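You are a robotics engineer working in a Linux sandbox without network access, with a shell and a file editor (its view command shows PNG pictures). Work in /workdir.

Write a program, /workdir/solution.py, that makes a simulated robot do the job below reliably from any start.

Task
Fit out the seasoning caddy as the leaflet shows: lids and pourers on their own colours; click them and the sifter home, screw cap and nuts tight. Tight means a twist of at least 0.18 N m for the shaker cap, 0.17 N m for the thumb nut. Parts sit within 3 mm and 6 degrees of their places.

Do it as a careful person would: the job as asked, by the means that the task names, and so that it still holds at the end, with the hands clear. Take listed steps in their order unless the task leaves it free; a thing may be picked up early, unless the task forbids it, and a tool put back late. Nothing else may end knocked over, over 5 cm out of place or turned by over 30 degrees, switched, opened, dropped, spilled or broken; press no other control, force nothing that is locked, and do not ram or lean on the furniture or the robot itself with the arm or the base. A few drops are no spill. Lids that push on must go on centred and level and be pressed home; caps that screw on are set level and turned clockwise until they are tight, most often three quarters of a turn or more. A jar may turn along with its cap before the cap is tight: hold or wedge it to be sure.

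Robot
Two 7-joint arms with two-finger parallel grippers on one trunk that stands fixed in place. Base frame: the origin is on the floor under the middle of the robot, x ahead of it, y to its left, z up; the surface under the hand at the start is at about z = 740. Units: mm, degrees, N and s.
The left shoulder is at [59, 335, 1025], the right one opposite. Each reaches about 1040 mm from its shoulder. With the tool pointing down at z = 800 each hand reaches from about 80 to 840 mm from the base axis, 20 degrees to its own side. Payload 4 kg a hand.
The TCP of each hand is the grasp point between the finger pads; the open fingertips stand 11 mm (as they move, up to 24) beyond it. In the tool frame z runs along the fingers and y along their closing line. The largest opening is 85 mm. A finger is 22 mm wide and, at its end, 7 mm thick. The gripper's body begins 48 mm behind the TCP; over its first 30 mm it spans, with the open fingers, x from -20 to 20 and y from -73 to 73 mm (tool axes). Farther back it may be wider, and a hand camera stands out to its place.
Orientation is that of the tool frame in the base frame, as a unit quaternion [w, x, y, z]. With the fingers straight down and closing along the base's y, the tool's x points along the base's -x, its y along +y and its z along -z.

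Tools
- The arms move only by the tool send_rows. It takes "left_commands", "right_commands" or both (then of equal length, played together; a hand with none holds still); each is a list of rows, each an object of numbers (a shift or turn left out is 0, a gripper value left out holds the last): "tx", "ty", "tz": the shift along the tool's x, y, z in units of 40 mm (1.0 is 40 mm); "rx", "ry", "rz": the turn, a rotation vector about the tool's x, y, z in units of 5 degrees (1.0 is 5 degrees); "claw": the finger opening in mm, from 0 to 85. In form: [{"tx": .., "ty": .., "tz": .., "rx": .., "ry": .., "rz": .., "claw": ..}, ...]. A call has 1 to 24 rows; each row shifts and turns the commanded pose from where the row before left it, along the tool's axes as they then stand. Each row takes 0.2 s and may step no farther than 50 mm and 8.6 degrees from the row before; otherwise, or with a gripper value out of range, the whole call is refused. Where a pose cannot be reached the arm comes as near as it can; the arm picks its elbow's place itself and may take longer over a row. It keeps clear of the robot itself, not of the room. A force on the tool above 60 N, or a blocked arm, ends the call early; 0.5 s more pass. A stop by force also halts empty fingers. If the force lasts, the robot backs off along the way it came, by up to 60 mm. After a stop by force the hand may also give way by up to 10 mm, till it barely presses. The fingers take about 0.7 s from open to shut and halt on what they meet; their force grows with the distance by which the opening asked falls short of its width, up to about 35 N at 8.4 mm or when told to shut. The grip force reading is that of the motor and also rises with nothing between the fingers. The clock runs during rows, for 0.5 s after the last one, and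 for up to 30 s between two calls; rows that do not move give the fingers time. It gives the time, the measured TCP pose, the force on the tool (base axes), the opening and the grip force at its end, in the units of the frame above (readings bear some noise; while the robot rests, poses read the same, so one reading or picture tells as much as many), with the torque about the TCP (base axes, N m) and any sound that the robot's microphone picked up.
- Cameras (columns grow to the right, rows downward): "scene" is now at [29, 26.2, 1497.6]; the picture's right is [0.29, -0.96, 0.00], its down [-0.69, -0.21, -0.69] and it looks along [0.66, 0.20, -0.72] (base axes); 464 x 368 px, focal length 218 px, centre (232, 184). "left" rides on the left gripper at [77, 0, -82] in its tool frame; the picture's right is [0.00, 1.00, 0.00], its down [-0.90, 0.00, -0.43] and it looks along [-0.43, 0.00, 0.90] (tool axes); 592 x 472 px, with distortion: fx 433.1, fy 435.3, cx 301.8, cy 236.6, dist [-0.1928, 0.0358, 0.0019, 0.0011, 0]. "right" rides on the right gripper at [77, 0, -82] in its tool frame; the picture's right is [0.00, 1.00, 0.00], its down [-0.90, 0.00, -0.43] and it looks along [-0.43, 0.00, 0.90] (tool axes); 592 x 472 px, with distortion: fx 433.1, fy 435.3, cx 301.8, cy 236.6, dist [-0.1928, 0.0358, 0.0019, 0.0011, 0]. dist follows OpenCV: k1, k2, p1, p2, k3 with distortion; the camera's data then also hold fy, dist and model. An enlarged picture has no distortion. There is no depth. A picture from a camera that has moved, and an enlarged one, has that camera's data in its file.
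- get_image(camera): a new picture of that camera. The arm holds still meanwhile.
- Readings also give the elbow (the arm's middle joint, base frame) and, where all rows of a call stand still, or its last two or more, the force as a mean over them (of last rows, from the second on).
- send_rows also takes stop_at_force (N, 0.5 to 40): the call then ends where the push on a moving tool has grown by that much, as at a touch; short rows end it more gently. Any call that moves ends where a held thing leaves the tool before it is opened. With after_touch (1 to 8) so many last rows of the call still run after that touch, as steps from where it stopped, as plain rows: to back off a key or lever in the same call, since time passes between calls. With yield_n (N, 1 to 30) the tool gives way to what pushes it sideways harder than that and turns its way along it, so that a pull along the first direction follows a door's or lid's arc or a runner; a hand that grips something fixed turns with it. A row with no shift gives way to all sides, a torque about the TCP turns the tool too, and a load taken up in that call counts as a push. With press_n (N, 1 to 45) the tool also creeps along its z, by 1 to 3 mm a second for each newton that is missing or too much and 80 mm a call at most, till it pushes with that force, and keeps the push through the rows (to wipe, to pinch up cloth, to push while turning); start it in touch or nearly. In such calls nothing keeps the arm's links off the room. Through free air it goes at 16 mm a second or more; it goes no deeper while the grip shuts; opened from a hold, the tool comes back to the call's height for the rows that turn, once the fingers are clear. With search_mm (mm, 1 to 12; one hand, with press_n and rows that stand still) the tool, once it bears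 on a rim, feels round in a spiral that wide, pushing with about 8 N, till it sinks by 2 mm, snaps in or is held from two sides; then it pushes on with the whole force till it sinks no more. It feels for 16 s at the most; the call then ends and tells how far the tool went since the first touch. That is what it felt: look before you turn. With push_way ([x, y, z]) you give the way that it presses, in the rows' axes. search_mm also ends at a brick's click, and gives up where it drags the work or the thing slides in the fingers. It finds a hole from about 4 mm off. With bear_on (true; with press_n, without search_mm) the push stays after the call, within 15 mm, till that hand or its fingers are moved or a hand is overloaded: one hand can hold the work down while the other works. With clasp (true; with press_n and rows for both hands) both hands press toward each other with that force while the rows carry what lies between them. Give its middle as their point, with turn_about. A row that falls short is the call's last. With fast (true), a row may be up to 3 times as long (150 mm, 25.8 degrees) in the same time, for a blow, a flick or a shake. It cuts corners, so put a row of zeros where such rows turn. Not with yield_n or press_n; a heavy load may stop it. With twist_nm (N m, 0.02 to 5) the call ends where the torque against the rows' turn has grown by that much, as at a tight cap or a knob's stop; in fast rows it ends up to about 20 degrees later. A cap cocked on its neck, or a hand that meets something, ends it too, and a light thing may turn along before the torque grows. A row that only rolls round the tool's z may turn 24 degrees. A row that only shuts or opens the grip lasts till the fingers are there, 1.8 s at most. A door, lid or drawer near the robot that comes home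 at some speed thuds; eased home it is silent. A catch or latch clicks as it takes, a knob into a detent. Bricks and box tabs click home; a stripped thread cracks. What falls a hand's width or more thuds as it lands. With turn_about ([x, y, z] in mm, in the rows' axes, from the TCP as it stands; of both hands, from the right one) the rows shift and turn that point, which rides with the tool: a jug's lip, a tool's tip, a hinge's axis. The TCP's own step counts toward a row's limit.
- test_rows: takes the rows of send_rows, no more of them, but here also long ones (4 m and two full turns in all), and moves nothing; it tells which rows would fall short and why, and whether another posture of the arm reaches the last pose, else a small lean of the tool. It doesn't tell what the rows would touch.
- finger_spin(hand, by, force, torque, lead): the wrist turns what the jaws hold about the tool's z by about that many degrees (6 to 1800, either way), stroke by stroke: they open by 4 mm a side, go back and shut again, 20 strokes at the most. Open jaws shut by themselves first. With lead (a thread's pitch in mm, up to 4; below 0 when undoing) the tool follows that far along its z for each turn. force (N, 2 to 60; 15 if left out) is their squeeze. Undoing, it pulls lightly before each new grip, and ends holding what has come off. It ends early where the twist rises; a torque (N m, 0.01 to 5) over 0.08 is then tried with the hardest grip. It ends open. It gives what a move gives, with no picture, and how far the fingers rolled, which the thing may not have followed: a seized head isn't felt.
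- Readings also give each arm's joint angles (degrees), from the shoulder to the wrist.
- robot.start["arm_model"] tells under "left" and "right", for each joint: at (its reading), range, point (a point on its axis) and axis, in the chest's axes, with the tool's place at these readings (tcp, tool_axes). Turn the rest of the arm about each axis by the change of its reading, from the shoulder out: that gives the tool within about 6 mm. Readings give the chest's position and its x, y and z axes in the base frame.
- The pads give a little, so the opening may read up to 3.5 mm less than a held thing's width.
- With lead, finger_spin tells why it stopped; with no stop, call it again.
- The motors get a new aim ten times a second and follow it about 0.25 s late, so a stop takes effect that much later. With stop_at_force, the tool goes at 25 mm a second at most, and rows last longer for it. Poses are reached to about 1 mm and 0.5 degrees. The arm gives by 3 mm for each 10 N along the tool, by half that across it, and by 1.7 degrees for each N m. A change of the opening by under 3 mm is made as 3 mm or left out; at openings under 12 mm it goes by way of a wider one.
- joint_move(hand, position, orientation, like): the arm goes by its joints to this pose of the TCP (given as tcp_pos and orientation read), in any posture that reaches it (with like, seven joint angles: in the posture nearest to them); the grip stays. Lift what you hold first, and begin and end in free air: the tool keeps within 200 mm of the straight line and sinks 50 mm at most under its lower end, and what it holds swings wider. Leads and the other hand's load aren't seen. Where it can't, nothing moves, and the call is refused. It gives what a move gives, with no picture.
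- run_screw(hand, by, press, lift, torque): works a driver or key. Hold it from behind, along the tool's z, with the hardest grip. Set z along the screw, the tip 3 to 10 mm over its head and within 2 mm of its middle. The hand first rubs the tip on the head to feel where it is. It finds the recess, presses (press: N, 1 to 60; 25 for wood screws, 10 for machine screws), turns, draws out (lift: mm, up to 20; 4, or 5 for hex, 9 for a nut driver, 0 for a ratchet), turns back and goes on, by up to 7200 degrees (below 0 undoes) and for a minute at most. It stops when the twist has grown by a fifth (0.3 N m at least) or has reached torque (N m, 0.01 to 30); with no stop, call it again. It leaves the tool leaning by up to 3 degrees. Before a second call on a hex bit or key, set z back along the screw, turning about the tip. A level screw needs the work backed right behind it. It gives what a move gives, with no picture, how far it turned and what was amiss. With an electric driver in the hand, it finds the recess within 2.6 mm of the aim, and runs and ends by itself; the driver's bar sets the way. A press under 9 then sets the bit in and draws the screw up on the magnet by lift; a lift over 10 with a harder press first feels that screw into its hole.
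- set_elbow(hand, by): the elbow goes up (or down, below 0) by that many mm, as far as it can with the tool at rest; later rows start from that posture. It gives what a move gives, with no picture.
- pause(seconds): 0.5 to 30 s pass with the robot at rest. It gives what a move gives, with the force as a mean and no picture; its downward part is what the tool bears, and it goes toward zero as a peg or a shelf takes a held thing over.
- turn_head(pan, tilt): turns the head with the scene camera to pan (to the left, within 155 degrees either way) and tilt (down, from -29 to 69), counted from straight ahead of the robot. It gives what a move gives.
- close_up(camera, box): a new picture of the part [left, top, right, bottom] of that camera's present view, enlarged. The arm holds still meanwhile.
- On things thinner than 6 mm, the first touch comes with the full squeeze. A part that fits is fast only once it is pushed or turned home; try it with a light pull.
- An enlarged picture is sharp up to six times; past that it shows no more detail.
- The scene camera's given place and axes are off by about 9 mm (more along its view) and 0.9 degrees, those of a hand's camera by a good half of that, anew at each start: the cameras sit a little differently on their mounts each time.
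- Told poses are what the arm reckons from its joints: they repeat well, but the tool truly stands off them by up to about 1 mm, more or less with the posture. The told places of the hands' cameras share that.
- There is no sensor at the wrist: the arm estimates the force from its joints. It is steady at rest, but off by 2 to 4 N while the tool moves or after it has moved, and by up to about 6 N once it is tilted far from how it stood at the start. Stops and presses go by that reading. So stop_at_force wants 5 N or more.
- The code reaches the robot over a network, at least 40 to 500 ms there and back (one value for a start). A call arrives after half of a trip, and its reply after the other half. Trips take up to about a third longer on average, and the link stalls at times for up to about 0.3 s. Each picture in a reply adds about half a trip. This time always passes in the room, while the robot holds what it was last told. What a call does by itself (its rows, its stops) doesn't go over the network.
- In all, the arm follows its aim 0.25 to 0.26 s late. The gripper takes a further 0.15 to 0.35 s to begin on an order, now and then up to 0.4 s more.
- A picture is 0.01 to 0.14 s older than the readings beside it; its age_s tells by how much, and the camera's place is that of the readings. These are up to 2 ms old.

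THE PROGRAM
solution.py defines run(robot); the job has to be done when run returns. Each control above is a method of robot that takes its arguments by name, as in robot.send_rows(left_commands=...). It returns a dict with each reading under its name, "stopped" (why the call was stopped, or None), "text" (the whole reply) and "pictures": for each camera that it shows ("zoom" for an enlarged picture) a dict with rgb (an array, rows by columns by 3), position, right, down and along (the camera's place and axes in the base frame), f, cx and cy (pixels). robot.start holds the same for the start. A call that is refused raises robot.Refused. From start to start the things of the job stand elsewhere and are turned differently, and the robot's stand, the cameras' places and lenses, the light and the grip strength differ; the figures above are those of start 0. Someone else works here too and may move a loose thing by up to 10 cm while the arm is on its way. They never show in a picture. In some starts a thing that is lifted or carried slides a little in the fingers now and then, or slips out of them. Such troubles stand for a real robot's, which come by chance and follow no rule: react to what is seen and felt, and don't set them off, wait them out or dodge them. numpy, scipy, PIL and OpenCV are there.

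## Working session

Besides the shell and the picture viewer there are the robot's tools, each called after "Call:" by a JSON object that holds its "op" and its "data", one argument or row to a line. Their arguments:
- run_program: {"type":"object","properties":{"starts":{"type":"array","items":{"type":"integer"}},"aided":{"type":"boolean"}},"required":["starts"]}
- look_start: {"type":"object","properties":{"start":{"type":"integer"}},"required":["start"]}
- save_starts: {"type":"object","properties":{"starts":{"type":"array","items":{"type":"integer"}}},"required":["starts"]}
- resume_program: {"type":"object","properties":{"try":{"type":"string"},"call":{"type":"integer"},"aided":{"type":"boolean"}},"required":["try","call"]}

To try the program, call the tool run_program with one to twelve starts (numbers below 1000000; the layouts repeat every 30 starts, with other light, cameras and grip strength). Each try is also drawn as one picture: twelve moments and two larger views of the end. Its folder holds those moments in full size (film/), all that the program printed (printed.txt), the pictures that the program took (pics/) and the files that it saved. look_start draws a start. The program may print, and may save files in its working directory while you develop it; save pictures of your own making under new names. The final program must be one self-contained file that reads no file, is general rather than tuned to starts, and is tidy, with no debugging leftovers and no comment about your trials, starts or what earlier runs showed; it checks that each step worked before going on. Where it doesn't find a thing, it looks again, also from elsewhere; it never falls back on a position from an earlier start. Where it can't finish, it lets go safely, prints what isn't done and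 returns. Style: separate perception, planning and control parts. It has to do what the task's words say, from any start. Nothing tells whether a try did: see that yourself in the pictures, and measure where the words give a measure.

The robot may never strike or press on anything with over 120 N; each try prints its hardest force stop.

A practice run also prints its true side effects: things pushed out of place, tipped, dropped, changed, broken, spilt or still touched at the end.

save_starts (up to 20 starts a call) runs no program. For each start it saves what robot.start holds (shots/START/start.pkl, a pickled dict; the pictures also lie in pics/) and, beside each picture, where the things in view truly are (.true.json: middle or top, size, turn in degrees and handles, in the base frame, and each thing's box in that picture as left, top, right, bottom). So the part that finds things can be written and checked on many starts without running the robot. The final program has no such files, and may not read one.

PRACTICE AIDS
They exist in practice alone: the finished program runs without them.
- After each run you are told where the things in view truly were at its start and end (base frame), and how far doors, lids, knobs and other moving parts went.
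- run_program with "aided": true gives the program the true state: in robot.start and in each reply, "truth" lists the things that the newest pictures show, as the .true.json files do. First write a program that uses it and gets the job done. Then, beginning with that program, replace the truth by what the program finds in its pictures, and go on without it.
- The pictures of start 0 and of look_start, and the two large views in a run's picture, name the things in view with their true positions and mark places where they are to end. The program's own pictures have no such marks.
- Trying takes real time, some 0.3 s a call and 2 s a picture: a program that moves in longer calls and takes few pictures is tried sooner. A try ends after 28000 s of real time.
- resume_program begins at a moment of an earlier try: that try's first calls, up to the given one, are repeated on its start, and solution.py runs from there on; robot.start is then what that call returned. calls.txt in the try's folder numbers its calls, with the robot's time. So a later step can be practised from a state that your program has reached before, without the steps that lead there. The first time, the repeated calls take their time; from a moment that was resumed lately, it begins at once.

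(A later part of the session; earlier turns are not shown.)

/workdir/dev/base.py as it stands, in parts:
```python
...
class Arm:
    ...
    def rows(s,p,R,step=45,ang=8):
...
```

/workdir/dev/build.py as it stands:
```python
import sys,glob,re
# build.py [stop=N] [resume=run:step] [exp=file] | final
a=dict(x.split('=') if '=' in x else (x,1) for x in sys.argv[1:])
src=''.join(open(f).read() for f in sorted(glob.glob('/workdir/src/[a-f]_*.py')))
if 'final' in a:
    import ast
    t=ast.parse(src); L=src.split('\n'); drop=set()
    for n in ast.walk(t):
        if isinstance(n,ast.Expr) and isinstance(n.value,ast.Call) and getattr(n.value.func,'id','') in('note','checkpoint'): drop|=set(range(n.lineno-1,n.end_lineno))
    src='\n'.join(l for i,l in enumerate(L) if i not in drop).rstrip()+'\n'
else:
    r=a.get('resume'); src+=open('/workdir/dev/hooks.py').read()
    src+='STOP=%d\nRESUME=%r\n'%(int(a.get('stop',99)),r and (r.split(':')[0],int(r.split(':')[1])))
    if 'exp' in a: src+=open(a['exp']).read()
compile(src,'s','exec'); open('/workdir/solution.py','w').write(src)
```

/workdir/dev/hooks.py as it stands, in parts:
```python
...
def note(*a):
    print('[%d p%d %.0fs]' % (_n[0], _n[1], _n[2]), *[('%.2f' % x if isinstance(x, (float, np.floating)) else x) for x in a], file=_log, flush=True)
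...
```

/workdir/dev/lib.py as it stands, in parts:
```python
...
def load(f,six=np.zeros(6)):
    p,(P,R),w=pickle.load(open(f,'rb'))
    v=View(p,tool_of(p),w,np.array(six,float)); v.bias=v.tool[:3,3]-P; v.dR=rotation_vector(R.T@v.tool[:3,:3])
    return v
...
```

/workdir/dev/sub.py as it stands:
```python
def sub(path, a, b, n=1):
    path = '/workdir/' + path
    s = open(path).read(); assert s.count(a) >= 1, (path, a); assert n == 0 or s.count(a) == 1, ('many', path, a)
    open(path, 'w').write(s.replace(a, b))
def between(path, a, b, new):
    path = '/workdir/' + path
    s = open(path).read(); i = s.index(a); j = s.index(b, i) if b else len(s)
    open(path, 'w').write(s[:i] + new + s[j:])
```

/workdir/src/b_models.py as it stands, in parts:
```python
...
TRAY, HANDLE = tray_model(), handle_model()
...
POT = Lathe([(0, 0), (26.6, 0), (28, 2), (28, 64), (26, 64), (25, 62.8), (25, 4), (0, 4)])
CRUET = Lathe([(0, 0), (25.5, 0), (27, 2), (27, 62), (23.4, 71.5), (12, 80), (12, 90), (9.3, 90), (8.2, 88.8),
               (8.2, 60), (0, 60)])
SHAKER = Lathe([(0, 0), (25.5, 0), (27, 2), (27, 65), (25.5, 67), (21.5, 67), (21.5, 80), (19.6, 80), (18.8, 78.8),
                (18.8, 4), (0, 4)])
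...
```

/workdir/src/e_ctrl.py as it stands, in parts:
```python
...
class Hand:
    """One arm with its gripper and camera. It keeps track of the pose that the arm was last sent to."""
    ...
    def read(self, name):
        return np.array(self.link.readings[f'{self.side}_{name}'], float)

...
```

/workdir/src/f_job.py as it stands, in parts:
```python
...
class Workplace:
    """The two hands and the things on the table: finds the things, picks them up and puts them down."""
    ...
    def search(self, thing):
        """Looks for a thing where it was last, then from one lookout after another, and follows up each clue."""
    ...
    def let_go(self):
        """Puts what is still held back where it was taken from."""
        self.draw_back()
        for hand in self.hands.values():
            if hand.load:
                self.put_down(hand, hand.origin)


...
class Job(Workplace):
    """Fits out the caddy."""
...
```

```bash
cd /workdir && grep -l "left the tool\|has left the fingers" runs/*/log.txt | while read f; do grep -n -B30 "left the tool\|has left the fingers" $f | grep "pick\|left the tool\|has left" | grep -B1 "left the tool\|has left" | grep -v "^--" | sed "s/^[0-9]*[-:]//; s/  */ /g" | cut -c1-175 | sed "s|^|$(echo $f | cut -d/ -f2) |"; done | tail -60
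```

```text
023_start5 [413 p91 610s] TROUBLE the right hand was stopped: stopped in row 4 (right hand): the held thing left the tool; the commanded pose is now the measured one
023_start8 [90 p27 163s] <send_rows> stopped in row 1 (left hand): the held thing left the tool; the commanded pose is now the measured one | stopped in row 1 (left hand): the held thing
023_start8 [90 p27 163s] TROUBLE the left hand was stopped: stopped in row 1 (left hand): the held thing left the tool; the commanded pose is now the measured one
025_start2 [384 p112 708s] <send_rows> stopped in row 3 (left hand): the held thing left the tool; the commanded pose is now the measured one | stopped in row 3 (left hand): the held thi
025_start2 [384 p112 708s] skip handle the left hand was stopped: stopped in row 3 (left hand): the held thing left the tool; the commanded pose is now the measured one
028_start2 [184 p53 322s] <send_rows> stopped in row 4 (left hand): the held thing left the tool; the commanded pose is now the measured one | stopped in row 4 (left hand): the held thin
031_start2 [288 p57 531s] pick cap left 51.40 [717.7 656.33 771.5 190. 1.74 -9.85]
031_start2 [359 p62 684s] <send_rows> stopped in row 2 (left hand): the held thing left the tool; the commanded pose is now the measured one | stopped in row 2 (left hand): the held thin
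031_start2 [359 p62 684s] TROUBLE the left hand was stopped in row 2 (left hand): the held thing left the tool
031_start2 [360 p62 687s] <send_rows> stopped in row 9 (left hand): the held thing left the tool; the commanded pose is now the measured one | stopped in row 9 (left hand): the held thin
031_start2 [387 p64 740s] <send_rows> stopped in row 2 (left hand): the held thing left the tool; the commanded pose is now the measured one | stopped in row 2 (left hand): the held thin
031_start2 [387 p64 740s] TROUBLE the left hand was stopped in row 2 (left hand): the held thing left the tool
031_start2 [1050 p145 2050s] <send_rows> stopped in row 4 (left hand): the held thing left the tool; the commanded pose is now the measured one | stops so far: 1 / stopped in row 4 (left
031_start2 [1050 p145 2050s] TROUBLE the left hand was stopped in row 4 (left hand): the held thing left the tool
031_start2 [1109 p148 2180s] <send_rows> stopped in row 4 (left hand): the held thing left the tool; the commanded pose is now the measured one | stops so far: 1 / stopped in row 4 (left
031_start2 [1109 p148 2180s] TROUBLE the left hand was stopped in row 4 (left hand): the held thing left the tool
031_start2 [1127 p150 2236s] <send_rows> stopped in row 4 (left hand): the held thing left the tool; the commanded pose is now the measured one | stops so far: 1 / stopped in row 4 (left
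031_start2 [1127 p150 2236s] TROUBLE the left hand was stopped in row 4 (left hand): the held thing left the tool
031_start2 [1368 p162 2713s] <send_rows> stopped in row 3 (left hand): the held thing left the tool; the commanded pose is now the measured one | stops so far: 1 / stopped in row 3 (left
031_start2 [1368 p162 2713s] TROUBLE the left hand was stopped in row 3 (left hand): the held thing left the tool
031_start2 [1393 p165 2782s] <send_rows> stopped in row 1 (left hand): the held thing left the tool; the commanded pose is now the measured one | stops so far: 1 / stopped in row 1 (left
031_start2 [1393 p165 2782s] TROUBLE the left hand was stopped in row 1 (left hand): the held thing left the tool
033_start0 [287 p57 493s] pick cap left 51.40 [683.5 621.37 769.91 190. 0. -0. ]
033_start0 [352 p62 622s] <send_rows> stopped in row 2 (left hand): the held thing left the tool; the commanded pose is now the measured one | stopped in row 2 (left hand): the held thin
033_start0 [366 p62 640s] <send_rows> stopped in row 2 (left hand): the held thing left the tool; the commanded pose is now the measured one | stopped in row 2 (left hand): the held thin
033_start0 [773 p109 1321s] pick thumb nut left 24.40 [608.76 590.63 771.13 170. 0. -0. ]
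033_start0 [821 p114 1445s] <send_rows> stopped in row 2 (left hand): the held thing left the tool; the commanded pose is now the measured one | stopped in row 2 (left hand): the held th
033_start10 [101 p27 210s] pick short divider left 6 [588.02 529.82 792.44 198.67 0. -0. ]
033_start10 [111 p29 226s] <send_rows> stopped in row 6 (left hand): the held thing left the tool; the commanded pose is now the measured one | stopped in row 6 (left hand): the held thin
033_start10 [111 p29 226s] TROUBLE the left hand was stopped in row 6 (left hand): the held thing left the tool
033_start10 [1105 p133 2070s] pick thumb nut left 24.40 [741.02 547.04 772.67 180. -0. -10. ]
033_start10 [1169 p139 2256s] <send_rows> stopped in row 4 (left hand): the held thing left the tool; the commanded pose is now the measured one | stopped in row 4 (left hand): the held t
033_start10 [1341 p149 2540s] <send_rows> stopped in row 5 (left hand): the held thing left the tool; the commanded pose is now the measured one | stopped in row 5 (left hand): the held t
033_start10 [1371 p150 2608s] <send_rows> stopped in row 4 (left hand): the held thing left the tool; the commanded pose is now the measured one | stopped in row 4 (left hand): the held t
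033_start10 [1399 p151 2667s] <send_rows> stopped in row 4 (left hand): the held thing left the tool; the commanded pose is now the measured one | stopped in row 4 (left hand): the held t
033_start10 [1604 p162 3040s] <send_rows> stopped in row 5 (left hand): the held thing left the tool; the commanded pose is now the measured one | stopped in row 5 (left hand): the held t
033_start10 [1633 p163 3104s] <send_rows> stopped in row 5 (left hand): the held thing left the tool; the commanded pose is now the measured one | stopped in row 5 (left hand): the held t
033_start10 [1807 p173 3397s] <send_rows> stopped in row 5 (left hand): the held thing left the tool; the commanded pose is now the measured one | stopped in row 5 (left hand): the held t
033_start10 [1836 p174 3462s] <send_rows> stopped in row 3 (left hand): the held thing left the tool; the commanded pose is now the measured one | stopped in row 3 (left hand): the held t
033_start10 [1866 p175 3530s] <send_rows> stopped in row 4 (left hand): the held thing left the tool; the commanded pose is now the measured one | stopped in row 4 (left hand): the held t
033_start4 [726 p107 1258s] pick thumb nut left 24.40 [585.44 625.06 771.13 190. 0. -0. ]
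033_start4 [790 p113 1426s] <send_rows> stopped in row 1 (left hand): the held thing left the tool; the commanded pose is now the measured one | stopped in row 1 (left hand): the held th
033_start5 [444 p72 706s] pick yellow pot right 56 [ 677.1 -124.04 805.88 -150. 2.5 -4.33]
033_start5 [454 p74 722s] <send_rows> stopped in row 4 (right hand): the held thing left the tool; the commanded pose is now the measured one | stopped in row 4 (right hand): the held th
033_start5 [454 p74 722s] TROUBLE the right hand was stopped in row 4 (right hand): the held thing left the tool
033_start6 [290 p57 505s] pick cap left 51.40 [737.14 646.68 771.5 190. 1.74 -9.85]
033_start6 [370 p62 657s] <send_rows> stopped in row 2 (left hand): the held thing left the tool; the commanded pose is now the measured one | stopped in row 2 (left hand): the held thin
033_start6 [888 p121 1583s] <send_rows> stopped in row 5 (left hand): the held thing left the tool; the commanded pose is now the measured one | stopped in row 5 (left hand): the held th
033_start6 [1090 p132 1908s] <send_rows> stopped in row 4 (left hand): the held thing left the tool; the commanded pose is now the measured one | stopped in row 4 (left hand): the held t
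033_start6 [1118 p133 1961s] <send_rows> stopped in row 5 (left hand): the held thing left the tool; the commanded pose is now the measured one | stopped in row 5 (left hand): the held t
033_start6 [1145 p134 2011s] <send_rows> stopped in row 3 (left hand): the held thing left the tool; the commanded pose is now the measured one | stopped in row 3 (left hand): the held t
033_start7 [315 p64 518s] pick cap left 51.40 [588.9 616.51 769.91 190. 0. -0. ]
033_start7 [385 p69 648s] <send_rows> stopped in row 2 (left hand): the held thing left the tool; the commanded pose is now the measured one | stopped in row 2 (left hand): the held thin
033_start7 [689 p104 1078s] pick thumb nut left 24.40 [476.22 562.2 771.13 190. 0. -0. ]
033_start7 [767 p111 1259s] <send_rows> stopped in row 5 (left hand): the held thing left the tool; the commanded pose is now the measured one | stopped in row 5 (left hand): the held th
033_start7 [920 p120 1477s] <send_rows> stopped in row 3 (left hand): the held thing left the tool; the commanded pose is now the measured one | stopped in row 3 (left hand): the held th
033_start7 [947 p121 1525s] <send_rows> stopped in row 5 (left hand): the held thing left the tool; the commanded pose is now the measured one | stopped in row 5 (left hand): the held th
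033_start9 [287 p57 503s] pick cap left 51.40 [731.01 597.11 770.79 190. 0.87 -4.92]
033_start9 [384 p62 678s] <send_rows> stopped in row 2 (left hand): the held thing left the tool; the commanded pose is now the measured one | stopped in row 2 (left hand): the held thin
033_start9 [908 p114 1635s] <send_rows> stopped in row 5 (left hand): the held thing left the tool; the commanded pose is now the measured one | stopped in row 5 (left hand): the held th
```

```bash
cd /workdir && cat > dev/x14.py <<'E'
START = int(re.search(r'start(\d+)', os.getcwd()).group(1)) if re.search(r'start(\d+)', os.getcwd()) else 0
_rng = np.random.default_rng(START + 1000)
P_DROP = 0.0 if START % 3 == 0 else 0.42
DROP = {}
_bring, _send = Workplace.bring, Hand.send
def _bring2(self, hand, goal, target, entry):
    t = hand.load
    if id(t) not in DROP: DROP[id(t)] = _rng.uniform(0.03, 1.0) if _rng.random() < P_DROP else None
    hand.armed = DROP[id(t)]
    try: return _bring(self, hand, goal, target, entry)
    finally: hand.armed = None
def _send2(self, rows, **o):
    if getattr(self, 'armed', None) and self.load and len(rows) > 4 and abs(sum(r.get('tx', 0) ** 2 + r.get('ty', 0) ** 2 for r in rows)) > 0.5:
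        k = max(1, int(self.armed * len(rows))); self.armed = DROP[id(self.load)] = None
        _send(self, rows[:k], **o)
        note('INJECT', self.load.name, k, len(rows), (self.pose @ self.grip)[:3, 3])
        _send(self, [{'claw': min(85, self.opening + 5)}, {}, {}]); _send(self, [{'claw': 0}])
        return 'stopped (injected): the held thing left the tool'
    return _send(self, rows, **o)
Workplace.bring, Hand.send = _bring2, _send2
_carry = Job.carry_out
def _carry2(self, thing, step, where):
    try: return _carry(self, thing, step, where)
    except Trouble as t:
        note('GIVEN UP', thing.name, t); print('GIVEN UP', thing.name)
        if thing in (self.long, *self.shorts) or thing.model in (CRUET, SHAKER, POT, HANDLE): raise
        try: self.let_go()
        except Trouble: pass
Job.carry_out = _carry2
E
python3 dev/build.py exp=dev/x14.py && ls runs/038_start3 | head -20
```

```text
calls.txt
cp0.pkl
film
film.png
log.txt
pics
printed.txt
solution.py
v
```

```bash
cd /workdir && python3 - <<'E'
exec(open('dev/sub.py').read())
between('dev/x14.py','START = ','DROP = {}','''_rng = None; P_DROP = 0
_init2 = Job.__init__
def _job_init2(self, robot):
    global _rng, P_DROP
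    _init2(self, robot)
    _rng = np.random.default_rng(int(abs(np.sum(robot.start['pictures']['scene']['position'])) * 1000))
    P_DROP = 0.0 if _rng.random() < 0.25 else 0.42
    note('P_DROP', P_DROP, os.getcwd())
Job.__init__ = _job_init2
''')
E
sed -i 's/^DROP = {}/DROP = {}/' dev/x14.py; head -14 dev/x14.py; python3 dev/build.py exp=dev/x14.py; python3 -c "
import pickle,glob
f=glob.glob('shots/*/start.pkl')[0]; d=pickle.load(open(f,'rb')); print(d['pictures']['scene']['position'])"; df -h /workdir | tail -1; free -g | head -2
```

```text
_rng = None; P_DROP = 0
_init2 = Job.__init__
def _job_init2(self, robot):
    global _rng, P_DROP
    _init2(self, robot)
    _rng = np.random.default_rng(int(abs(np.sum(robot.start['pictures']['scene']['position'])) * 1000))
    P_DROP = 0.0 if _rng.random() < 0.25 else 0.42
    note('P_DROP', P_DROP, os.getcwd())
Job.__init__ = _job_init2
DROP = {}
_bring, _send = Workplace.bring, Hand.send
def _bring2(self, hand, goal, target, entry):
    t = hand.load
    if id(t) not in DROP: DROP[id(t)] = _rng.uniform(0.03, 1.0) if _rng.random() < P_DROP else None
[  26.6   19.6 1491.6]
/dev/vda        252G  5.0G   77G   7% /
               total        used        free      shared  buff/cache   available
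Mem:               3           0           3           0           0           3
```

Call:
{"op": "run_program", "data": {
  "starts": [30,31,32,33,34,35,36,37,38,39],
  "aided": true
}}

```text
start 30: the program ran to its end; ended at 2190 s after 1143 calls; force stops 0; side effects: none; picture: runs/039_start30/film.png
truly, at the start (base frame, mm): caddy tray middle [569.0, 213.0, 764.0], turned -77.0 degrees; long divider middle [667.0, 448.0, 767.0], turned -10.0 degrees; short divider middle [674.0, 489.0, 767.0], turned -10.0 degrees; short divider middle [681.0, 530.0, 767.0], turned -10.0 degrees; salt pot middle [760.0, -166.0, 772.0], turned -76.0 degrees; sugar pot middle [672.0, -22.0, 772.0], turned -107.0 degrees; pepper pot middle [667.0, -162.0, 772.0], turned -92.0 degrees; soy cruet middle [894.0, -70.0, 785.0], turned -65.0 degrees; vinegar cruet middle [792.0, -46.0, 785.0], turned -69.0 degrees; chilli shaker middle [855.0, -211.0, 780.0], turned -56.0 degrees; carrying handle middle [770.0, 208.0, 801.0], turned -92.0 degrees; pot lid middle [589.0, -120.0, 753.0], turned -82.0 degrees; pot lid middle [609.0, -255.0, 753.0], turned -69.0 degrees; pot lid middle [590.0, -25.0, 753.0], turned -85.0 degrees; pourer middle [529.0, -40.0, 755.0], turned -84.0 degrees; pourer middle [455.0, -93.0, 755.0], turned -104.0 degrees
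truly, at the end (base frame, mm): caddy tray middle [560.0, 222.0, 764.0], turned -75.0 degrees; long divider middle [561.0, 222.0, 767.0], turned -75.0 degrees; short divider middle [552.0, 256.0, 767.0], turned 15.0 degrees; short divider middle [571.0, 187.0, 767.0], turned 15.0 degrees; salt pot middle [507.0, 281.0, 778.0], turned -41.0 degrees; sugar pot middle [525.0, 212.0, 778.0], turned -81.0 degrees; pepper pot middle [545.0, 143.0, 778.0], turned 115.0 degrees; soy cruet middle [577.0, 300.0, 791.0], turned -30.0 degrees; vinegar cruet middle [597.0, 231.0, 791.0], turned -44.0 degrees; chilli shaker middle [615.0, 162.0, 786.0], turned -3.0 degrees; carrying handle middle [562.0, 223.0, 835.0], turned -75.0 degrees; pot lid middle [507.0, 281.0, 817.0], turned -43.0 degrees; pot lid middle [525.0, 212.0, 817.0], turned -23.0 degrees; pot lid middle [545.0, 143.0, 818.0], turned -74.0 degrees; pourer middle [577.0, 300.0, 843.0], turned -82.0 degrees; pourer middle [597.0, 231.0, 843.0], turned -73.0 degrees
Setback with the shaker: the right hand was stopped (injected): the held thing left the tool.
Setback with the pink pot: the left hand was stopped (injected): the held thing left the tool.
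Setback with the yellow pot: the right hand was stopped (injected): the held thing left the tool.
Setback with the pink lid: the right hand was stopped (injected): the held thing left the tool.
Setback with the yellow lid: the left hand was stopped (injected): the held thing left the tool.
Setback with the thumb nut: the left hand was stopped (injected): the held thing left the tool.
The caddy is fitted out.

start 31: the program ran to its end; ended at 2069 s after 1232 calls; force stops 0; side effects: none; picture: runs/039_start31/film.png
truly, at the start (base frame, mm): caddy tray middle [605.0, 224.0, 764.0], turned -87.0 degrees; long divider middle [609.0, 454.0, 767.0], turned 6.0 degrees; short divider middle [605.0, 496.0, 767.0], turned 6.0 degrees; short divider middle [600.0, 538.0, 767.0], turned 6.0 degrees; salt pot middle [671.0, -210.0, 772.0], turned -89.0 degrees; sugar pot middle [677.0, -32.0, 772.0], turned -86.0 degrees; pepper pot middle [689.0, -115.0, 772.0], turned -81.0 degrees; soy cruet middle [789.0, -134.0, 785.0], turned -116.0 degrees; vinegar cruet middle [767.0, -37.0, 785.0], turned -86.0 degrees; chilli shaker middle [773.0, -253.0, 780.0], turned -84.0 degrees; carrying handle middle [793.0, 184.0, 801.0], turned -84.0 degrees; pot lid middle [607.0, -109.0, 753.0], turned -85.0 degrees; pot lid middle [588.0, -223.0, 753.0], turned -90.0 degrees; pot lid middle [589.0, -11.0, 753.0], turned -105.0 degrees; pourer middle [448.0, 60.0, 755.0], turned -99.0 degrees; pourer middle [523.0, 0.0, 755.0], turned -71.0 degrees
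truly, at the end (base frame, mm): caddy tray middle [610.0, 220.0, 764.0], turned -87.0 degrees; long divider middle [611.0, 220.0, 767.0], turned -87.0 degrees; short divider middle [609.0, 256.0, 767.0], turned 3.0 degrees; short divider middle [613.0, 184.0, 767.0], turned 3.0 degrees; salt pot middle [570.0, 290.0, 778.0], turned -86.0 degrees; sugar pot middle [574.0, 218.0, 778.0], turned -74.0 degrees; pepper pot middle [577.0, 146.0, 778.0], turned -58.0 degrees; soy cruet middle [642.0, 294.0, 791.0], turned 96.0 degrees; vinegar cruet middle [647.0, 222.0, 791.0], turned -64.0 degrees; chilli shaker middle [650.0, 150.0, 786.0], turned 36.0 degrees; carrying handle middle [610.0, 220.0, 835.0], turned 93.0 degrees; pot lid middle [570.0, 290.0, 818.0], turned -55.0 degrees; pot lid middle [574.0, 218.0, 817.0], turned -29.0 degrees; pot lid middle [576.0, 146.0, 818.0], turned -96.0 degrees; pourer middle [642.0, 294.0, 843.0], turned 162.0 degrees; pourer middle [647.0, 222.0, 843.0], turned -51.0 degrees
Setback with the long divider: the left hand was stopped (injected): the held thing left the tool.
Setback with the black cruet: the left hand was stopped (injected): the held thing left the tool.
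Setback with the shaker: the right hand was stopped (injected): the held thing left the tool.
Setback with the black pourer: the left hand was stopped (injected): the held thing left the tool.
Setback with the cap: the left hand was stopped (injected): the held thing left the tool.
Setback with the pink lid: the left hand was stopped (injected): the held thing left the tool.
Setback with the thumb nut: the left hand was stopped (injected): the held thing left the tool.
The caddy is fitted out.

start 32: the program ran to its end; ended at 1663 s after 867 calls; force stops 0; side effects: none; picture: runs/039_start32/film.png
truly, at the start (base frame, mm): caddy tray middle [613.0, 217.0, 764.0], turned -87.0 degrees; long divider middle [578.0, 445.0, 767.0], turned 8.0 degrees; short divider middle [573.0, 487.0, 767.0], turned 8.0 degrees; short divider middle [567.0, 529.0, 767.0], turned 8.0 degrees; salt pot middle [667.0, -221.0, 772.0], turned -90.0 degrees; sugar pot middle [710.0, -2.0, 772.0], turned -108.0 degrees; pepper pot middle [674.0, -100.0, 772.0], turned -111.0 degrees; soy cruet middle [772.0, -123.0, 785.0], turned -87.0 degrees; vinegar cruet middle [813.0, -43.0, 785.0], turned -111.0 degrees; chilli shaker middle [770.0, -236.0, 780.0], turned -109.0 degrees; carrying handle middle [781.0, 190.0, 801.0], turned -92.0 degrees; pot lid middle [582.0, -114.0, 753.0], turned -96.0 degrees; pot lid middle [571.0, -227.0, 753.0], turned -91.0 degrees; pot lid middle [623.0, -5.0, 753.0], turned -100.0 degrees; pourer middle [532.0, -11.0, 755.0], turned -65.0 degrees; pourer middle [472.0, -62.0, 755.0], turned -52.0 degrees
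truly, at the end (base frame, mm): caddy tray middle [619.0, 215.0, 764.0], turned -88.0 degrees; long divider middle [620.0, 215.0, 767.0], turned -88.0 degrees; short divider middle [619.0, 251.0, 767.0], turned 2.0 degrees; short divider middle [622.0, 179.0, 767.0], turned 2.0 degrees; salt pot middle [581.0, 285.0, 778.0], turned -88.0 degrees; sugar pot middle [583.0, 213.0, 778.0], turned -106.0 degrees; pepper pot middle [586.0, 141.0, 778.0], turned -99.0 degrees; soy cruet middle [654.0, 288.0, 791.0], turned -95.0 degrees; vinegar cruet middle [657.0, 216.0, 791.0], turned -91.0 degrees; chilli shaker middle [659.0, 145.0, 786.0], turned -140.0 degrees; carrying handle middle [620.0, 215.0, 835.0], turned -88.0 degrees; pot lid middle [581.0, 284.0, 818.0], turned -56.0 degrees; pot lid middle [584.0, 213.0, 818.0], turned -60.0 degrees; pot lid middle [586.0, 141.0, 818.0], turned -80.0 degrees; pourer middle [654.0, 288.0, 843.0], turned -35.0 degrees; pourer middle [657.0, 216.0, 843.0], turned -22.0 degrees
The caddy is fitted out.

start 33: the program ran to its end; ended at 1667 s after 911 calls; force stops 0; side effects: none; picture: runs/039_start33/film.png
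truly, at the start (base frame, mm): caddy tray middle [578.0, 203.0, 764.0], turned -96.0 degrees; long divider middle [571.0, 441.0, 767.0], turned -23.0 degrees; short divider middle [588.0, 479.0, 767.0], turned -23.0 degrees; short divider middle [604.0, 518.0, 767.0], turned -23.0 degrees; salt pot middle [704.0, -239.0, 772.0], turned -92.0 degrees; sugar pot middle [662.0, -44.0, 772.0], turned -90.0 degrees; pepper pot middle [716.0, -149.0, 772.0], turned -88.0 degrees; soy cruet middle [828.0, -124.0, 785.0], turned -90.0 degrees; vinegar cruet middle [767.0, -17.0, 785.0], turned -86.0 degrees; chilli shaker middle [787.0, -255.0, 780.0], turned -122.0 degrees; carrying handle middle [759.0, 220.0, 801.0], turned -94.0 degrees; pot lid middle [576.0, -120.0, 753.0], turned -77.0 degrees; pot lid middle [620.0, -249.0, 753.0], turned -69.0 degrees; pot lid middle [581.0, -34.0, 753.0], turned -91.0 degrees; pourer middle [447.0, -50.0, 755.0], turned -93.0 degrees; pourer middle [509.0, -113.0, 755.0], turned -114.0 degrees
truly, at the end (base frame, mm): caddy tray middle [579.0, 210.0, 764.0], turned -93.0 degrees; long divider middle [580.0, 210.0, 767.0], turned -93.0 degrees; short divider middle [582.0, 246.0, 767.0], turned -3.0 degrees; short divider middle [578.0, 174.0, 767.0], turned -3.0 degrees; salt pot middle [547.0, 283.0, 778.0], turned -65.0 degrees; sugar pot middle [544.0, 212.0, 778.0], turned -83.0 degrees; pepper pot middle [540.0, 140.0, 778.0], turned -81.0 degrees; soy cruet middle [619.0, 279.0, 791.0], turned 26.0 degrees; vinegar cruet middle [616.0, 208.0, 791.0], turned -70.0 degrees; chilli shaker middle [613.0, 135.0, 786.0], turned -139.0 degrees; carrying handle middle [581.0, 211.0, 835.0], turned -93.0 degrees; pot lid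 middle [547.0, 283.0, 817.0], turned -37.0 degrees; pot lid middle [544.0, 212.0, 817.0], turned -29.0 degrees; pot lid middle [540.0, 140.0, 818.0], turned -81.0 degrees; pourer middle [619.0, 279.0, 843.0], turned -51.0 degrees; pourer middle [616.0, 208.0, 843.0], turned -82.0 degrees
The caddy is fitted out.

start 34: the program ran to its end; ended at 2696 s after 1615 calls; force stops 0; side effects: lid sugar on the floor; picture: runs/039_start34/film.png
truly, at the start (base frame, mm): caddy tray middle [590.0, 195.0, 764.0], turned -95.0 degrees; long divider middle [556.0, 448.0, 767.0], turned -30.0 degrees; short divider middle [577.0, 484.0, 767.0], turned -30.0 degrees; short divider middle [598.0, 521.0, 767.0], turned -30.0 degrees; salt pot middle [682.0, -205.0, 772.0], turned -108.0 degrees; sugar pot middle [685.0, -42.0, 772.0], turned -68.0 degrees; pepper pot middle [680.0, -123.0, 772.0], turned -90.0 degrees; soy cruet middle [856.0, -62.0, 785.0], turned -91.0 degrees; vinegar cruet middle [774.0, -53.0, 785.0], turned -66.0 degrees; chilli shaker middle [781.0, -206.0, 780.0], turned -65.0 degrees; carrying handle middle [730.0, 207.0, 801.0], turned -96.0 degrees; pot lid middle [603.0, -119.0, 753.0], turned -94.0 degrees; pot lid middle [586.0, -241.0, 753.0], turned -105.0 degrees; pot lid middle [582.0, -30.0, 753.0], turned -83.0 degrees; pourer middle [460.0, -58.0, 755.0], turned -66.0 degrees; pourer middle [467.0, -118.0, 755.0], turned -63.0 degrees
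truly, at the end (base frame, mm): caddy tray middle [600.0, 198.0, 764.0], turned -98.0 degrees; long divider middle [601.0, 198.0, 767.0], turned 82.0 degrees; short divider middle [606.0, 234.0, 767.0], turned 172.0 degrees; short divider middle [596.0, 162.0, 767.0], turned 172.0 degrees; salt pot middle [574.0, 274.0, 778.0], turned -117.0 degrees; sugar pot middle [564.0, 205.0, 778.0], turned 134.0 degrees; pepper pot middle [554.0, 131.0, 778.0], turned -91.0 degrees; soy cruet middle [647.0, 266.0, 791.0], turned -59.0 degrees; vinegar cruet middle [637.0, 194.0, 791.0], turned -53.0 degrees; chilli shaker middle [626.0, 122.0, 786.0], turned -96.0 degrees; carrying handle middle [600.0, 199.0, 835.0], turned -98.0 degrees; pot lid middle [574.0, 274.0, 817.0], turned -59.0 degrees; pot lid middle [237.0, 200.0, 13.0], turned 39.0 degrees; pot lid middle [554.0, 131.0, 817.0], turned -76.0 degrees; pourer middle [647.0, 266.0, 843.0], turned -29.0 degrees; pourer middle [637.0, 194.0, 843.0], turned -36.0 degrees
Setback with the long divider: the left hand was stopped in row 1 (left hand): the held thing left the tool.
Setback with the long divider: the left hand was stopped (injected): the held thing left the tool.
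Setback with the short divider: the left hand was stopped (injected): the held thing left the tool.
Setback with the short divider: the left hand was stopped (injected): the held thing left the tool.
Setback with the green cruet: the green cruet did not go down.
Setback with the pink pot: the left hand was stopped (injected): the held thing left the tool.
Setback with the yellow pot: the right hand was stopped in row 4 (right hand): the held thing left the tool.
Setback with the blue lid: the left hand was stopped (injected): the held thing left the tool.
Setback with the pink lid: the right hand was stopped (injected): the held thing left the tool.
Setback with the pink lid: the pink lid was not found.
Setback with the pink lid: the pink lid was not found.
Setback with the pink lid: the pink lid was not found.
Setback with the pink lid: the pink lid was not found.
Setback with the pink lid: the pink lid was not found.
Setback with the pink lid: the pink lid was not found.
GIVEN UP pink lid
The caddy is fitted out.

start 35: the program ran to its end; ended at 7508 s after 3788 calls; force stops 0; side effects: cruet soy on the floor; picture: runs/039_start35/film.png
truly, at the start (base frame, mm): caddy tray middle [601.0, 219.0, 764.0], turned -97.0 degrees; long divider middle [587.0, 448.0, 767.0], turned -14.0 degrees; short divider middle [597.0, 489.0, 767.0], turned -14.0 degrees; short divider middle [607.0, 530.0, 767.0], turned -14.0 degrees; salt pot middle [671.0, -252.0, 772.0], turned -78.0 degrees; sugar pot middle [669.0, -8.0, 772.0], turned -101.0 degrees; pepper pot middle [678.0, -125.0, 772.0], turned -117.0 degrees; soy cruet middle [771.0, -177.0, 785.0], turned -62.0 degrees; vinegar cruet middle [806.0, 17.0, 785.0], turned -55.0 degrees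; chilli shaker middle [899.0, -192.0, 780.0], turned -96.0 degrees; carrying handle middle [763.0, 247.0, 801.0], turned -94.0 degrees; pot lid middle [588.0, -116.0, 753.0], turned -97.0 degrees; pot lid middle [579.0, -256.0, 753.0], turned -97.0 degrees; pot lid middle [578.0, -37.0, 753.0], turned -90.0 degrees; pourer middle [498.0, -22.0, 755.0], turned -93.0 degrees; pourer middle [508.0, -82.0, 755.0], turned -115.0 degrees
truly, at the end (base frame, mm): caddy tray middle [600.0, 212.0, 764.0], turned -97.0 degrees; long divider middle [601.0, 212.0, 767.0], turned -97.0 degrees; short divider middle [605.0, 248.0, 767.0], turned -7.0 degrees; short divider middle [597.0, 176.0, 767.0], turned -7.0 degrees; salt pot middle [648.0, -287.0, 772.0], turned -50.0 degrees; sugar pot middle [669.0, -8.0, 772.0], turned -101.0 degrees; pepper pot middle [678.0, -125.0, 772.0], turned -117.0 degrees; soy cruet middle [-661.0, -762.0, 27.0], turned -70.0 degrees; vinegar cruet middle [806.0, 17.0, 785.0], turned -55.0 degrees; chilli shaker middle [899.0, -192.0, 780.0], turned -96.0 degrees; carrying handle middle [763.0, 247.0, 801.0], turned -94.0 degrees; pot lid middle [588.0, -116.0, 753.0], turned -97.0 degrees; pot lid middle [579.0, -256.0, 753.0], turned -97.0 degrees; pot lid middle [578.0, -37.0, 753.0], turned -90.0 degrees; pourer middle [498.0, -22.0, 755.0], turned -93.0 degrees; pourer middle [508.0, -82.0, 755.0], turned -115.0 degrees
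Setback with the long divider: the left hand was stopped (injected): the held thing left the tool.
Setback with the short divider: the left hand was stopped (injected): the held thing left the tool.
Setback with the black cruet: the right hand was stopped (injected): the held thing left the tool.
Setback with the black cruet: the black cruet was not found.
Setback with the black cruet: the black cruet was not found.
Setback with the black cruet: the black cruet could not be gripped.
Setback with the black cruet: the black cruet was not found.
Setback with the black cruet: the black cruet was not found.
Setback with the black cruet: the black cruet was not found.
GIVEN UP black cruet
Stopped: the black cruet could not be fitted. Not done: black cruet, green cruet, shaker, black pourer, green pourer, sifter, cap, blue pot, pink pot, yellow pot, blue lid, pink lid, yellow lid, handle, thumb nut, thumb nut

start 36: the program ran to its end; ended at 3702 s after 2216 calls; force stops 0; side effects: none; picture: runs/039_start36/film.png
truly, at the start (base frame, mm): caddy tray middle [605.0, 210.0, 764.0], turned -88.0 degrees; long divider middle [630.0, 442.0, 767.0], turned 14.0 degrees; short divider middle [620.0, 483.0, 767.0], turned 14.0 degrees; short divider middle [610.0, 523.0, 767.0], turned 14.0 degrees; salt pot middle [766.0, -220.0, 772.0], turned -124.0 degrees; sugar pot middle [689.0, -21.0, 772.0], turned -99.0 degrees; pepper pot middle [663.0, -133.0, 772.0], turned -90.0 degrees; soy cruet middle [761.0, -127.0, 785.0], turned -85.0 degrees; vinegar cruet middle [813.0, -41.0, 785.0], turned -88.0 degrees; chilli shaker middle [858.0, -123.0, 780.0], turned -122.0 degrees; carrying handle middle [762.0, 183.0, 801.0], turned -86.0 degrees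; pot lid middle [579.0, -129.0, 753.0], turned -79.0 degrees; pot lid middle [677.0, -250.0, 753.0], turned -99.0 degrees; pot lid middle [575.0, -16.0, 753.0], turned -94.0 degrees; pourer middle [450.0, 13.0, 755.0], turned -71.0 degrees; pourer middle [486.0, -64.0, 755.0], turned -107.0 degrees
truly, at the end (base frame, mm): caddy tray middle [610.0, 210.0, 764.0], turned -87.0 degrees; long divider middle [611.0, 210.0, 767.0], turned -87.0 degrees; short divider middle [609.0, 246.0, 767.0], turned 3.0 degrees; short divider middle [614.0, 174.0, 767.0], turned 3.0 degrees; salt pot middle [570.0, 279.0, 778.0], turned -91.0 degrees; sugar pot middle [575.0, 208.0, 778.0], turned -80.0 degrees; pepper pot middle [578.0, 136.0, 778.0], turned 65.0 degrees; soy cruet middle [643.0, 283.0, 791.0], turned -72.0 degrees; vinegar cruet middle [647.0, 211.0, 791.0], turned -55.0 degrees; chilli shaker middle [652.0, 140.0, 786.0], turned -23.0 degrees; carrying handle middle [788.0, 219.0, 752.0], turned -91.0 degrees; pot lid middle [570.0, 278.0, 818.0], turned -39.0 degrees; pot lid middle [575.0, 208.0, 818.0], turned -59.0 degrees; pot lid middle [578.0, 136.0, 818.0], turned -85.0 degrees; shaker cap middle [652.0, 140.0, 825.0], turned 158.0 degrees; thumb nut middle [486.0, 591.0, 748.0], turned -86.0 degrees
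Setback with the shaker: the right hand was stopped (injected): the held thing left the tool.
Setback with the sifter: the left hand was stopped (injected): the held thing left the tool.
Setback with the pink pot: the left hand was stopped (injected): the held thing left the tool.
Setback with the yellow pot: the right hand was stopped (injected): the held thing left the tool.
Setback with the handle: the left hand was stopped (injected): the held thing left the tool.
Setback with the handle: the handle could not be gripped.
Setback with the handle: the handle could not be gripped.
Setback with the handle: the handle could not be gripped.
Setback with the handle: the handle could not be gripped.
Setback with the handle: the handle could not be gripped.
Setback with the handle: the handle could not be gripped.
GIVEN UP handle
Stopped: the handle could not be fitted. Not done: handle, thumb nut, thumb nut

start 37: the program ran to its end; ended at 5375 s after 3305 calls; force stops 0; side effects: none; picture: runs/039_start37/film.png
truly, at the start (base frame, mm): caddy tray middle [616.0, 196.0, 764.0], turned -95.0 degrees; long divider middle [584.0, 431.0, 767.0], turned -15.0 degrees; short divider middle [594.0, 472.0, 767.0], turned -15.0 degrees; short divider middle [605.0, 513.0, 767.0], turned -15.0 degrees; salt pot middle [674.0, -202.0, 772.0], turned -92.0 degrees; sugar pot middle [675.0, -45.0, 772.0], turned -97.0 degrees; pepper pot middle [680.0, -123.0, 772.0], turned -90.0 degrees; soy cruet middle [768.0, -106.0, 785.0], turned -91.0 degrees; vinegar cruet middle [771.0, -22.0, 785.0], turned -75.0 degrees; chilli shaker middle [784.0, -247.0, 780.0], turned -113.0 degrees; carrying handle middle [779.0, 235.0, 801.0], turned -92.0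 degrees; pot lid middle [597.0, -111.0, 753.0], turned -88.0 degrees; pot lid middle [577.0, -227.0, 753.0], turned -73.0 degrees; pot lid middle [588.0, -30.0, 753.0], turned -76.0 degrees; pourer middle [449.0, 88.0, 755.0], turned -75.0 degrees; pourer middle [469.0, -20.0, 755.0], turned -69.0 degrees
truly, at the end (base frame, mm): caddy tray middle [621.0, 199.0, 764.0], turned -92.0 degrees; long divider middle [622.0, 199.0, 767.0], turned -92.0 degrees; short divider middle [623.0, 235.0, 767.0], turned -2.0 degrees; short divider middle [620.0, 163.0, 767.0], turned 177.0 degrees; salt pot middle [587.0, 272.0, 778.0], turned -57.0 degrees; sugar pot middle [585.0, 201.0, 778.0], turned -133.0 degrees; pepper pot middle [584.0, 130.0, 778.0], turned 151.0 degrees; soy cruet middle [661.0, 270.0, 791.0], turned -87.0 degrees; vinegar cruet middle [659.0, 197.0, 791.0], turned -67.0 degrees; chilli shaker middle [655.0, 126.0, 786.0], turned -162.0 degrees; carrying handle middle [821.0, 227.0, 752.0], turned -90.0 degrees; pot lid middle [587.0, 272.0, 817.0], turned -53.0 degrees; pot lid middle [585.0, 201.0, 818.0], turned -43.0 degrees; pot lid middle [644.0, -86.0, 753.0], turned -85.0 degrees; pourer middle [661.0, 270.0, 843.0], turned -149.0 degrees; pourer middle [659.0, 197.0, 843.0], turned -100.0 degrees
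Setback with the short divider: the left hand was stopped (injected): the held thing left the tool.
Setback with the short divider: the left hand was stopped in row 4 (left hand): the held thing left the tool.
Setback with the shaker: the right hand was stopped (injected): the held thing left the tool.
Setback with the black pourer: the left hand was stopped (injected): the held thing left the tool.
Setback with the green pourer: the left hand was stopped (injected): the held thing left the tool.
Setback with the blue pot: the left hand was stopped (injected): the held thing left the tool.
Setback with the pink pot: the left hand was stopped (injected): the held thing left the tool.
Setback with the yellow pot: the right hand was stopped (injected): the held thing left the tool.
Setback with the blue lid: the left hand was stopped (injected): the held thing left the tool.
Setback with the yellow lid: the yellow lid did not go down.
Setback with the yellow lid: the yellow lid did not go down.
Setback with the yellow lid: the yellow lid did not go down.
Setback with the yellow lid: the yellow lid did not go down.
Setback with the yellow lid: the yellow lid did not go down.
Setback with the yellow lid: the yellow lid did not go down.
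Setback with the yellow lid: the yellow lid did not go down.
GIVEN UP yellow lid
Setback with the handle: the left hand was stopped (injected): the held thing left the tool.
Setback with the handle: the handle was not found.
Setback with the handle: the handle was not found.
Setback with the handle: the handle was not found.
Setback with the handle: the handle could not be gripped.
Setback with the handle: the handle could not be gripped.
Setback with the handle: the handle could not be gripped.
GIVEN UP handle
Stopped: the handle could not be fitted. Not done: handle, thumb nut, thumb nut

start 38: the program ran to its end; ended at 1584 s after 1035 calls; force stops 0; side effects: none; picture: runs/039_start38/film.png
truly, at the start (base frame, mm): caddy tray middle [561.0, 212.0, 764.0], turned -98.0 degrees; long divider middle [707.0, 441.0, 767.0], turned 9.0 degrees; short divider middle [701.0, 482.0, 767.0], turned 9.0 degrees; short divider middle [694.0, 524.0, 767.0], turned 9.0 degrees; salt pot middle [686.0, -201.0, 772.0], turned -97.0 degrees; sugar pot middle [677.0, -14.0, 772.0], turned -85.0 degrees; pepper pot middle [713.0, -118.0, 772.0], turned -75.0 degrees; soy cruet middle [815.0, -116.0, 785.0], turned -80.0 degrees; vinegar cruet middle [760.0, 1.0, 785.0], turned -88.0 degrees; chilli shaker middle [769.0, -219.0, 780.0], turned -83.0 degrees; carrying handle middle [736.0, 214.0, 801.0], turned -81.0 degrees; pot lid middle [612.0, -122.0, 753.0], turned -83.0 degrees; pot lid middle [590.0, -230.0, 753.0], turned -76.0 degrees; pot lid middle [596.0, -24.0, 753.0], turned -81.0 degrees; pourer middle [518.0, -14.0, 755.0], turned -69.0 degrees; pourer middle [508.0, -99.0, 755.0], turned -60.0 degrees
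truly, at the end (base frame, mm): caddy tray middle [563.0, 207.0, 764.0], turned -97.0 degrees; long divider middle [564.0, 207.0, 767.0], turned -97.0 degrees; short divider middle [569.0, 243.0, 767.0], turned -7.0 degrees; short divider middle [495.0, -260.0, 761.0], turned 49.0 degrees; salt pot middle [686.0, -201.0, 772.0], turned -97.0 degrees; sugar pot middle [677.0, -14.0, 772.0], turned -85.0 degrees; pepper pot middle [713.0, -118.0, 772.0], turned -75.0 degrees; soy cruet middle [815.0, -116.0, 785.0], turned -80.0 degrees; vinegar cruet middle [760.0, 1.0, 785.0], turned -88.0 degrees; chilli shaker middle [769.0, -219.0, 780.0], turned -83.0 degrees; carrying handle middle [737.0, 218.0, 801.0], turned -110.0 degrees; pot lid middle [612.0, -122.0, 753.0], turned -83.0 degrees; pot lid middle [590.0, -230.0, 753.0], turned -76.0 degrees; pot lid middle [596.0, -24.0, 753.0], turned -81.0 degrees; pourer middle [518.0, -14.0, 755.0], turned -69.0 degrees; pourer middle [508.0, -99.0, 755.0], turned -60.0 degrees
Setback with the short divider: the left hand was stopped (injected): the held thing left the tool.
Setback with the short divider: the short divider could not be gripped.
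Setback with the short divider: the short divider could not be gripped.
Setback with the short divider: the short divider could not be gripped.
Setback with the short divider: the short divider could not be gripped.
Setback with the short divider: the short divider could not be gripped.
Setback with the short divider: the short divider could not be gripped.
GIVEN UP short divider
Stopped: the short divider could not be fitted. Not done: short divider, black cruet, green cruet, shaker, black pourer, green pourer, sifter, cap, blue pot, pink pot, yellow pot, blue lid, pink lid, yellow lid, handle, thumb nut, thumb nut

start 39: the program ran to its end; ended at 2757 s after 1566 calls; force stops 0; side effects: none; picture: runs/039_start39/film.png
truly, at the start (base frame, mm): caddy tray middle [596.0, 191.0, 764.0], turned -105.0 degrees; long divider middle [719.0, 434.0, 767.0], turned -11.0 degrees; short divider middle [727.0, 476.0, 767.0], turned -11.0 degrees; short divider middle [735.0, 517.0, 767.0], turned -11.0 degrees; salt pot middle [746.0, -245.0, 772.0], turned -81.0 degrees; sugar pot middle [694.0, -46.0, 772.0], turned -96.0 degrees; pepper pot middle [726.0, -140.0, 772.0], turned -76.0 degrees; soy cruet middle [836.0, -114.0, 785.0], turned -98.0 degrees; vinegar cruet middle [781.0, -17.0, 785.0], turned -96.0 degrees; chilli shaker middle [829.0, -207.0, 780.0], turned -89.0 degrees; carrying handle middle [785.0, 207.0, 801.0], turned -85.0 degrees; pot lid middle [612.0, -133.0, 753.0], turned -82.0 degrees; pot lid middle [646.0, -223.0, 753.0], turned -74.0 degrees; pot lid middle [588.0, -36.0, 753.0], turned -89.0 degrees; pourer middle [455.0, -20.0, 755.0], turned -95.0 degrees; pourer middle [484.0, -127.0, 755.0], turned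 -113.0 degrees
truly, at the end (base frame, mm): caddy tray middle [598.0, 196.0, 764.0], turned -103.0 degrees; long divider middle [598.0, 195.0, 767.0], turned -103.0 degrees; short divider middle [606.0, 230.0, 767.0], turned -13.0 degrees; short divider middle [590.0, 160.0, 767.0], turned -13.0 degrees; salt pot middle [579.0, 273.0, 778.0], turned -68.0 degrees; sugar pot middle [563.0, 203.0, 778.0], turned -100.0 degrees; pepper pot middle [547.0, 132.0, 778.0], turned -72.0 degrees; soy cruet middle [649.0, 258.0, 791.0], turned -46.0 degrees; vinegar cruet middle [634.0, 186.0, 791.0], turned -78.0 degrees; chilli shaker middle [617.0, 116.0, 786.0], turned -133.0 degrees; carrying handle middle [599.0, 195.0, 835.0], turned -103.0 degrees; pot lid middle [578.0, 272.0, 818.0], turned -42.0 degrees; pot lid middle [564.0, 203.0, 818.0], turned -44.0 degrees; pot lid middle [547.0, 132.0, 817.0], turned 45.0 degrees; pourer middle [649.0, 258.0, 843.0], turned -143.0 degrees; pourer middle [634.0, 186.0, 843.0], turned 18.0 degrees
Setback with the long divider: the left hand was stopped (injected): the held thing left the tool.
Setback with the short divider: the left hand was stopped (injected): the held thing left the tool.
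Setback with the black pourer: the left hand was stopped in row 4 (left hand): the held thing left the tool.
Setback with the green pourer: the left hand was stopped (injected): the held thing left the tool.
Setback with the sifter: the right hand was stopped (injected): the held thing left the tool.
Setback with the blue pot: the right hand was stopped (injected): the held thing left the tool.
Setback with the yellow pot: the right hand was stopped (injected): the held thing left the tool.
Setback with the yellow lid: the left hand was stopped (injected): the held thing left the tool.
Setback with the handle: the left hand was stopped in row 4 (left hand): the held thing left the tool.
Setback with the thumb nut: the left hand was stopped in row 5 (left hand): the held thing left the tool.
Setback with the thumb nut: the left hand was stopped (injected): the held thing left the tool.
Setback with the thumb nut: the thumb nut did not go down.
Setback with the thumb nut: the left hand was stopped in row 10 (left hand): the held thing left the tool.
The caddy is fitted out.
```

```bash
cd /workdir; for s in 30 31 32 33 34 35 36 37 38 39; do echo "== $s $(grep P_DROP runs/039_start$s/log.txt | cut -c1-90) $(tail -1 runs/039_start$s/log.txt) slotfail $(grep -c 'SLOT FAILED' runs/039_start$s/log.txt) unfold $(grep -c UNFOLD runs/039_start$s/log.txt)"; done; for s in 30 31 32 33 34 39; do echo "== $s"; grep " twist \|\] nut " runs/039_start$s/log.txt | awk '{ if ($4=="twist") printf "T%s ", $5; else printf "n "}'; echo; done; grep "=====" runs/039_start32/log.txt | awk '{printf "%s:%s ", $6, $NF}'
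```

```text
== 30 [0 p0 0s] P_DROP 0.42 /workdir/runs/039_start30 [1143 p180 2190s] END real 3399 slotfail 2 unfold 1
== 31 [0 p0 0s] P_DROP 0.42 /workdir/runs/039_start31 [1232 p199 2069s] END real 3243 slotfail 0 unfold 1
== 32 [0 p0 0s] P_DROP 0.00 /workdir/runs/039_start32 [867 p126 1663s] END real 2517 slotfail 0 unfold 2
== 33 [0 p0 0s] P_DROP 0.00 /workdir/runs/039_start33 [911 p125 1667s] END real 2519 slotfail 0 unfold 1
== 34 [0 p0 0s] P_DROP 0.42 /workdir/runs/039_start34 [1615 p301 2696s] END real 4032 slotfail 0 unfold 4
== 35 [0 p0 0s] P_DROP 0.42 /workdir/runs/039_start35 [3788 p1128 7508s] END real 10453 slotfail 1 unfold 21
== 36 [0 p0 0s] P_DROP 0.42 /workdir/runs/039_start36 [2216 p488 3702s] END real 5278 slotfail 0 unfold 0
== 37 [0 p0 0s] P_DROP 0.42 /workdir/runs/039_start37 [3305 p816 5375s] END real 7617 slotfail 0 unfold 0
== 38 [0 p0 0s] P_DROP 0.42 /workdir/runs/039_start38 [1035 p139 1584s] END real 1996 slotfail 1 unfold 0
== 39 [0 p0 0s] P_DROP 0.42 /workdir/runs/039_start39 [1566 p299 2757s] END real 4167 slotfail 0 unfold 3
== 30
T0.66 T0.55 n n n n n n n n n 
== 31
T0.48 T0.48 n n n n n n n n 
== 32
T0.44 T0.55 n n n n n n n n 
== 33
T0.39 T0.68 n n n n n n n n n n 
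== 34
T0.63 T0.73 n n n n n n n n 
== 39
T0.51 T0.26 T0.45 n n n n n n n n n 
0:135 1:255 2:369 3:477 4:528 5:629 6:677 7:746 8:815 9:885 10:1275 11:1329 12:1374 13:1417 14:1475 15:1532 16:1586 17:1747 18:2097 19:2506 
```

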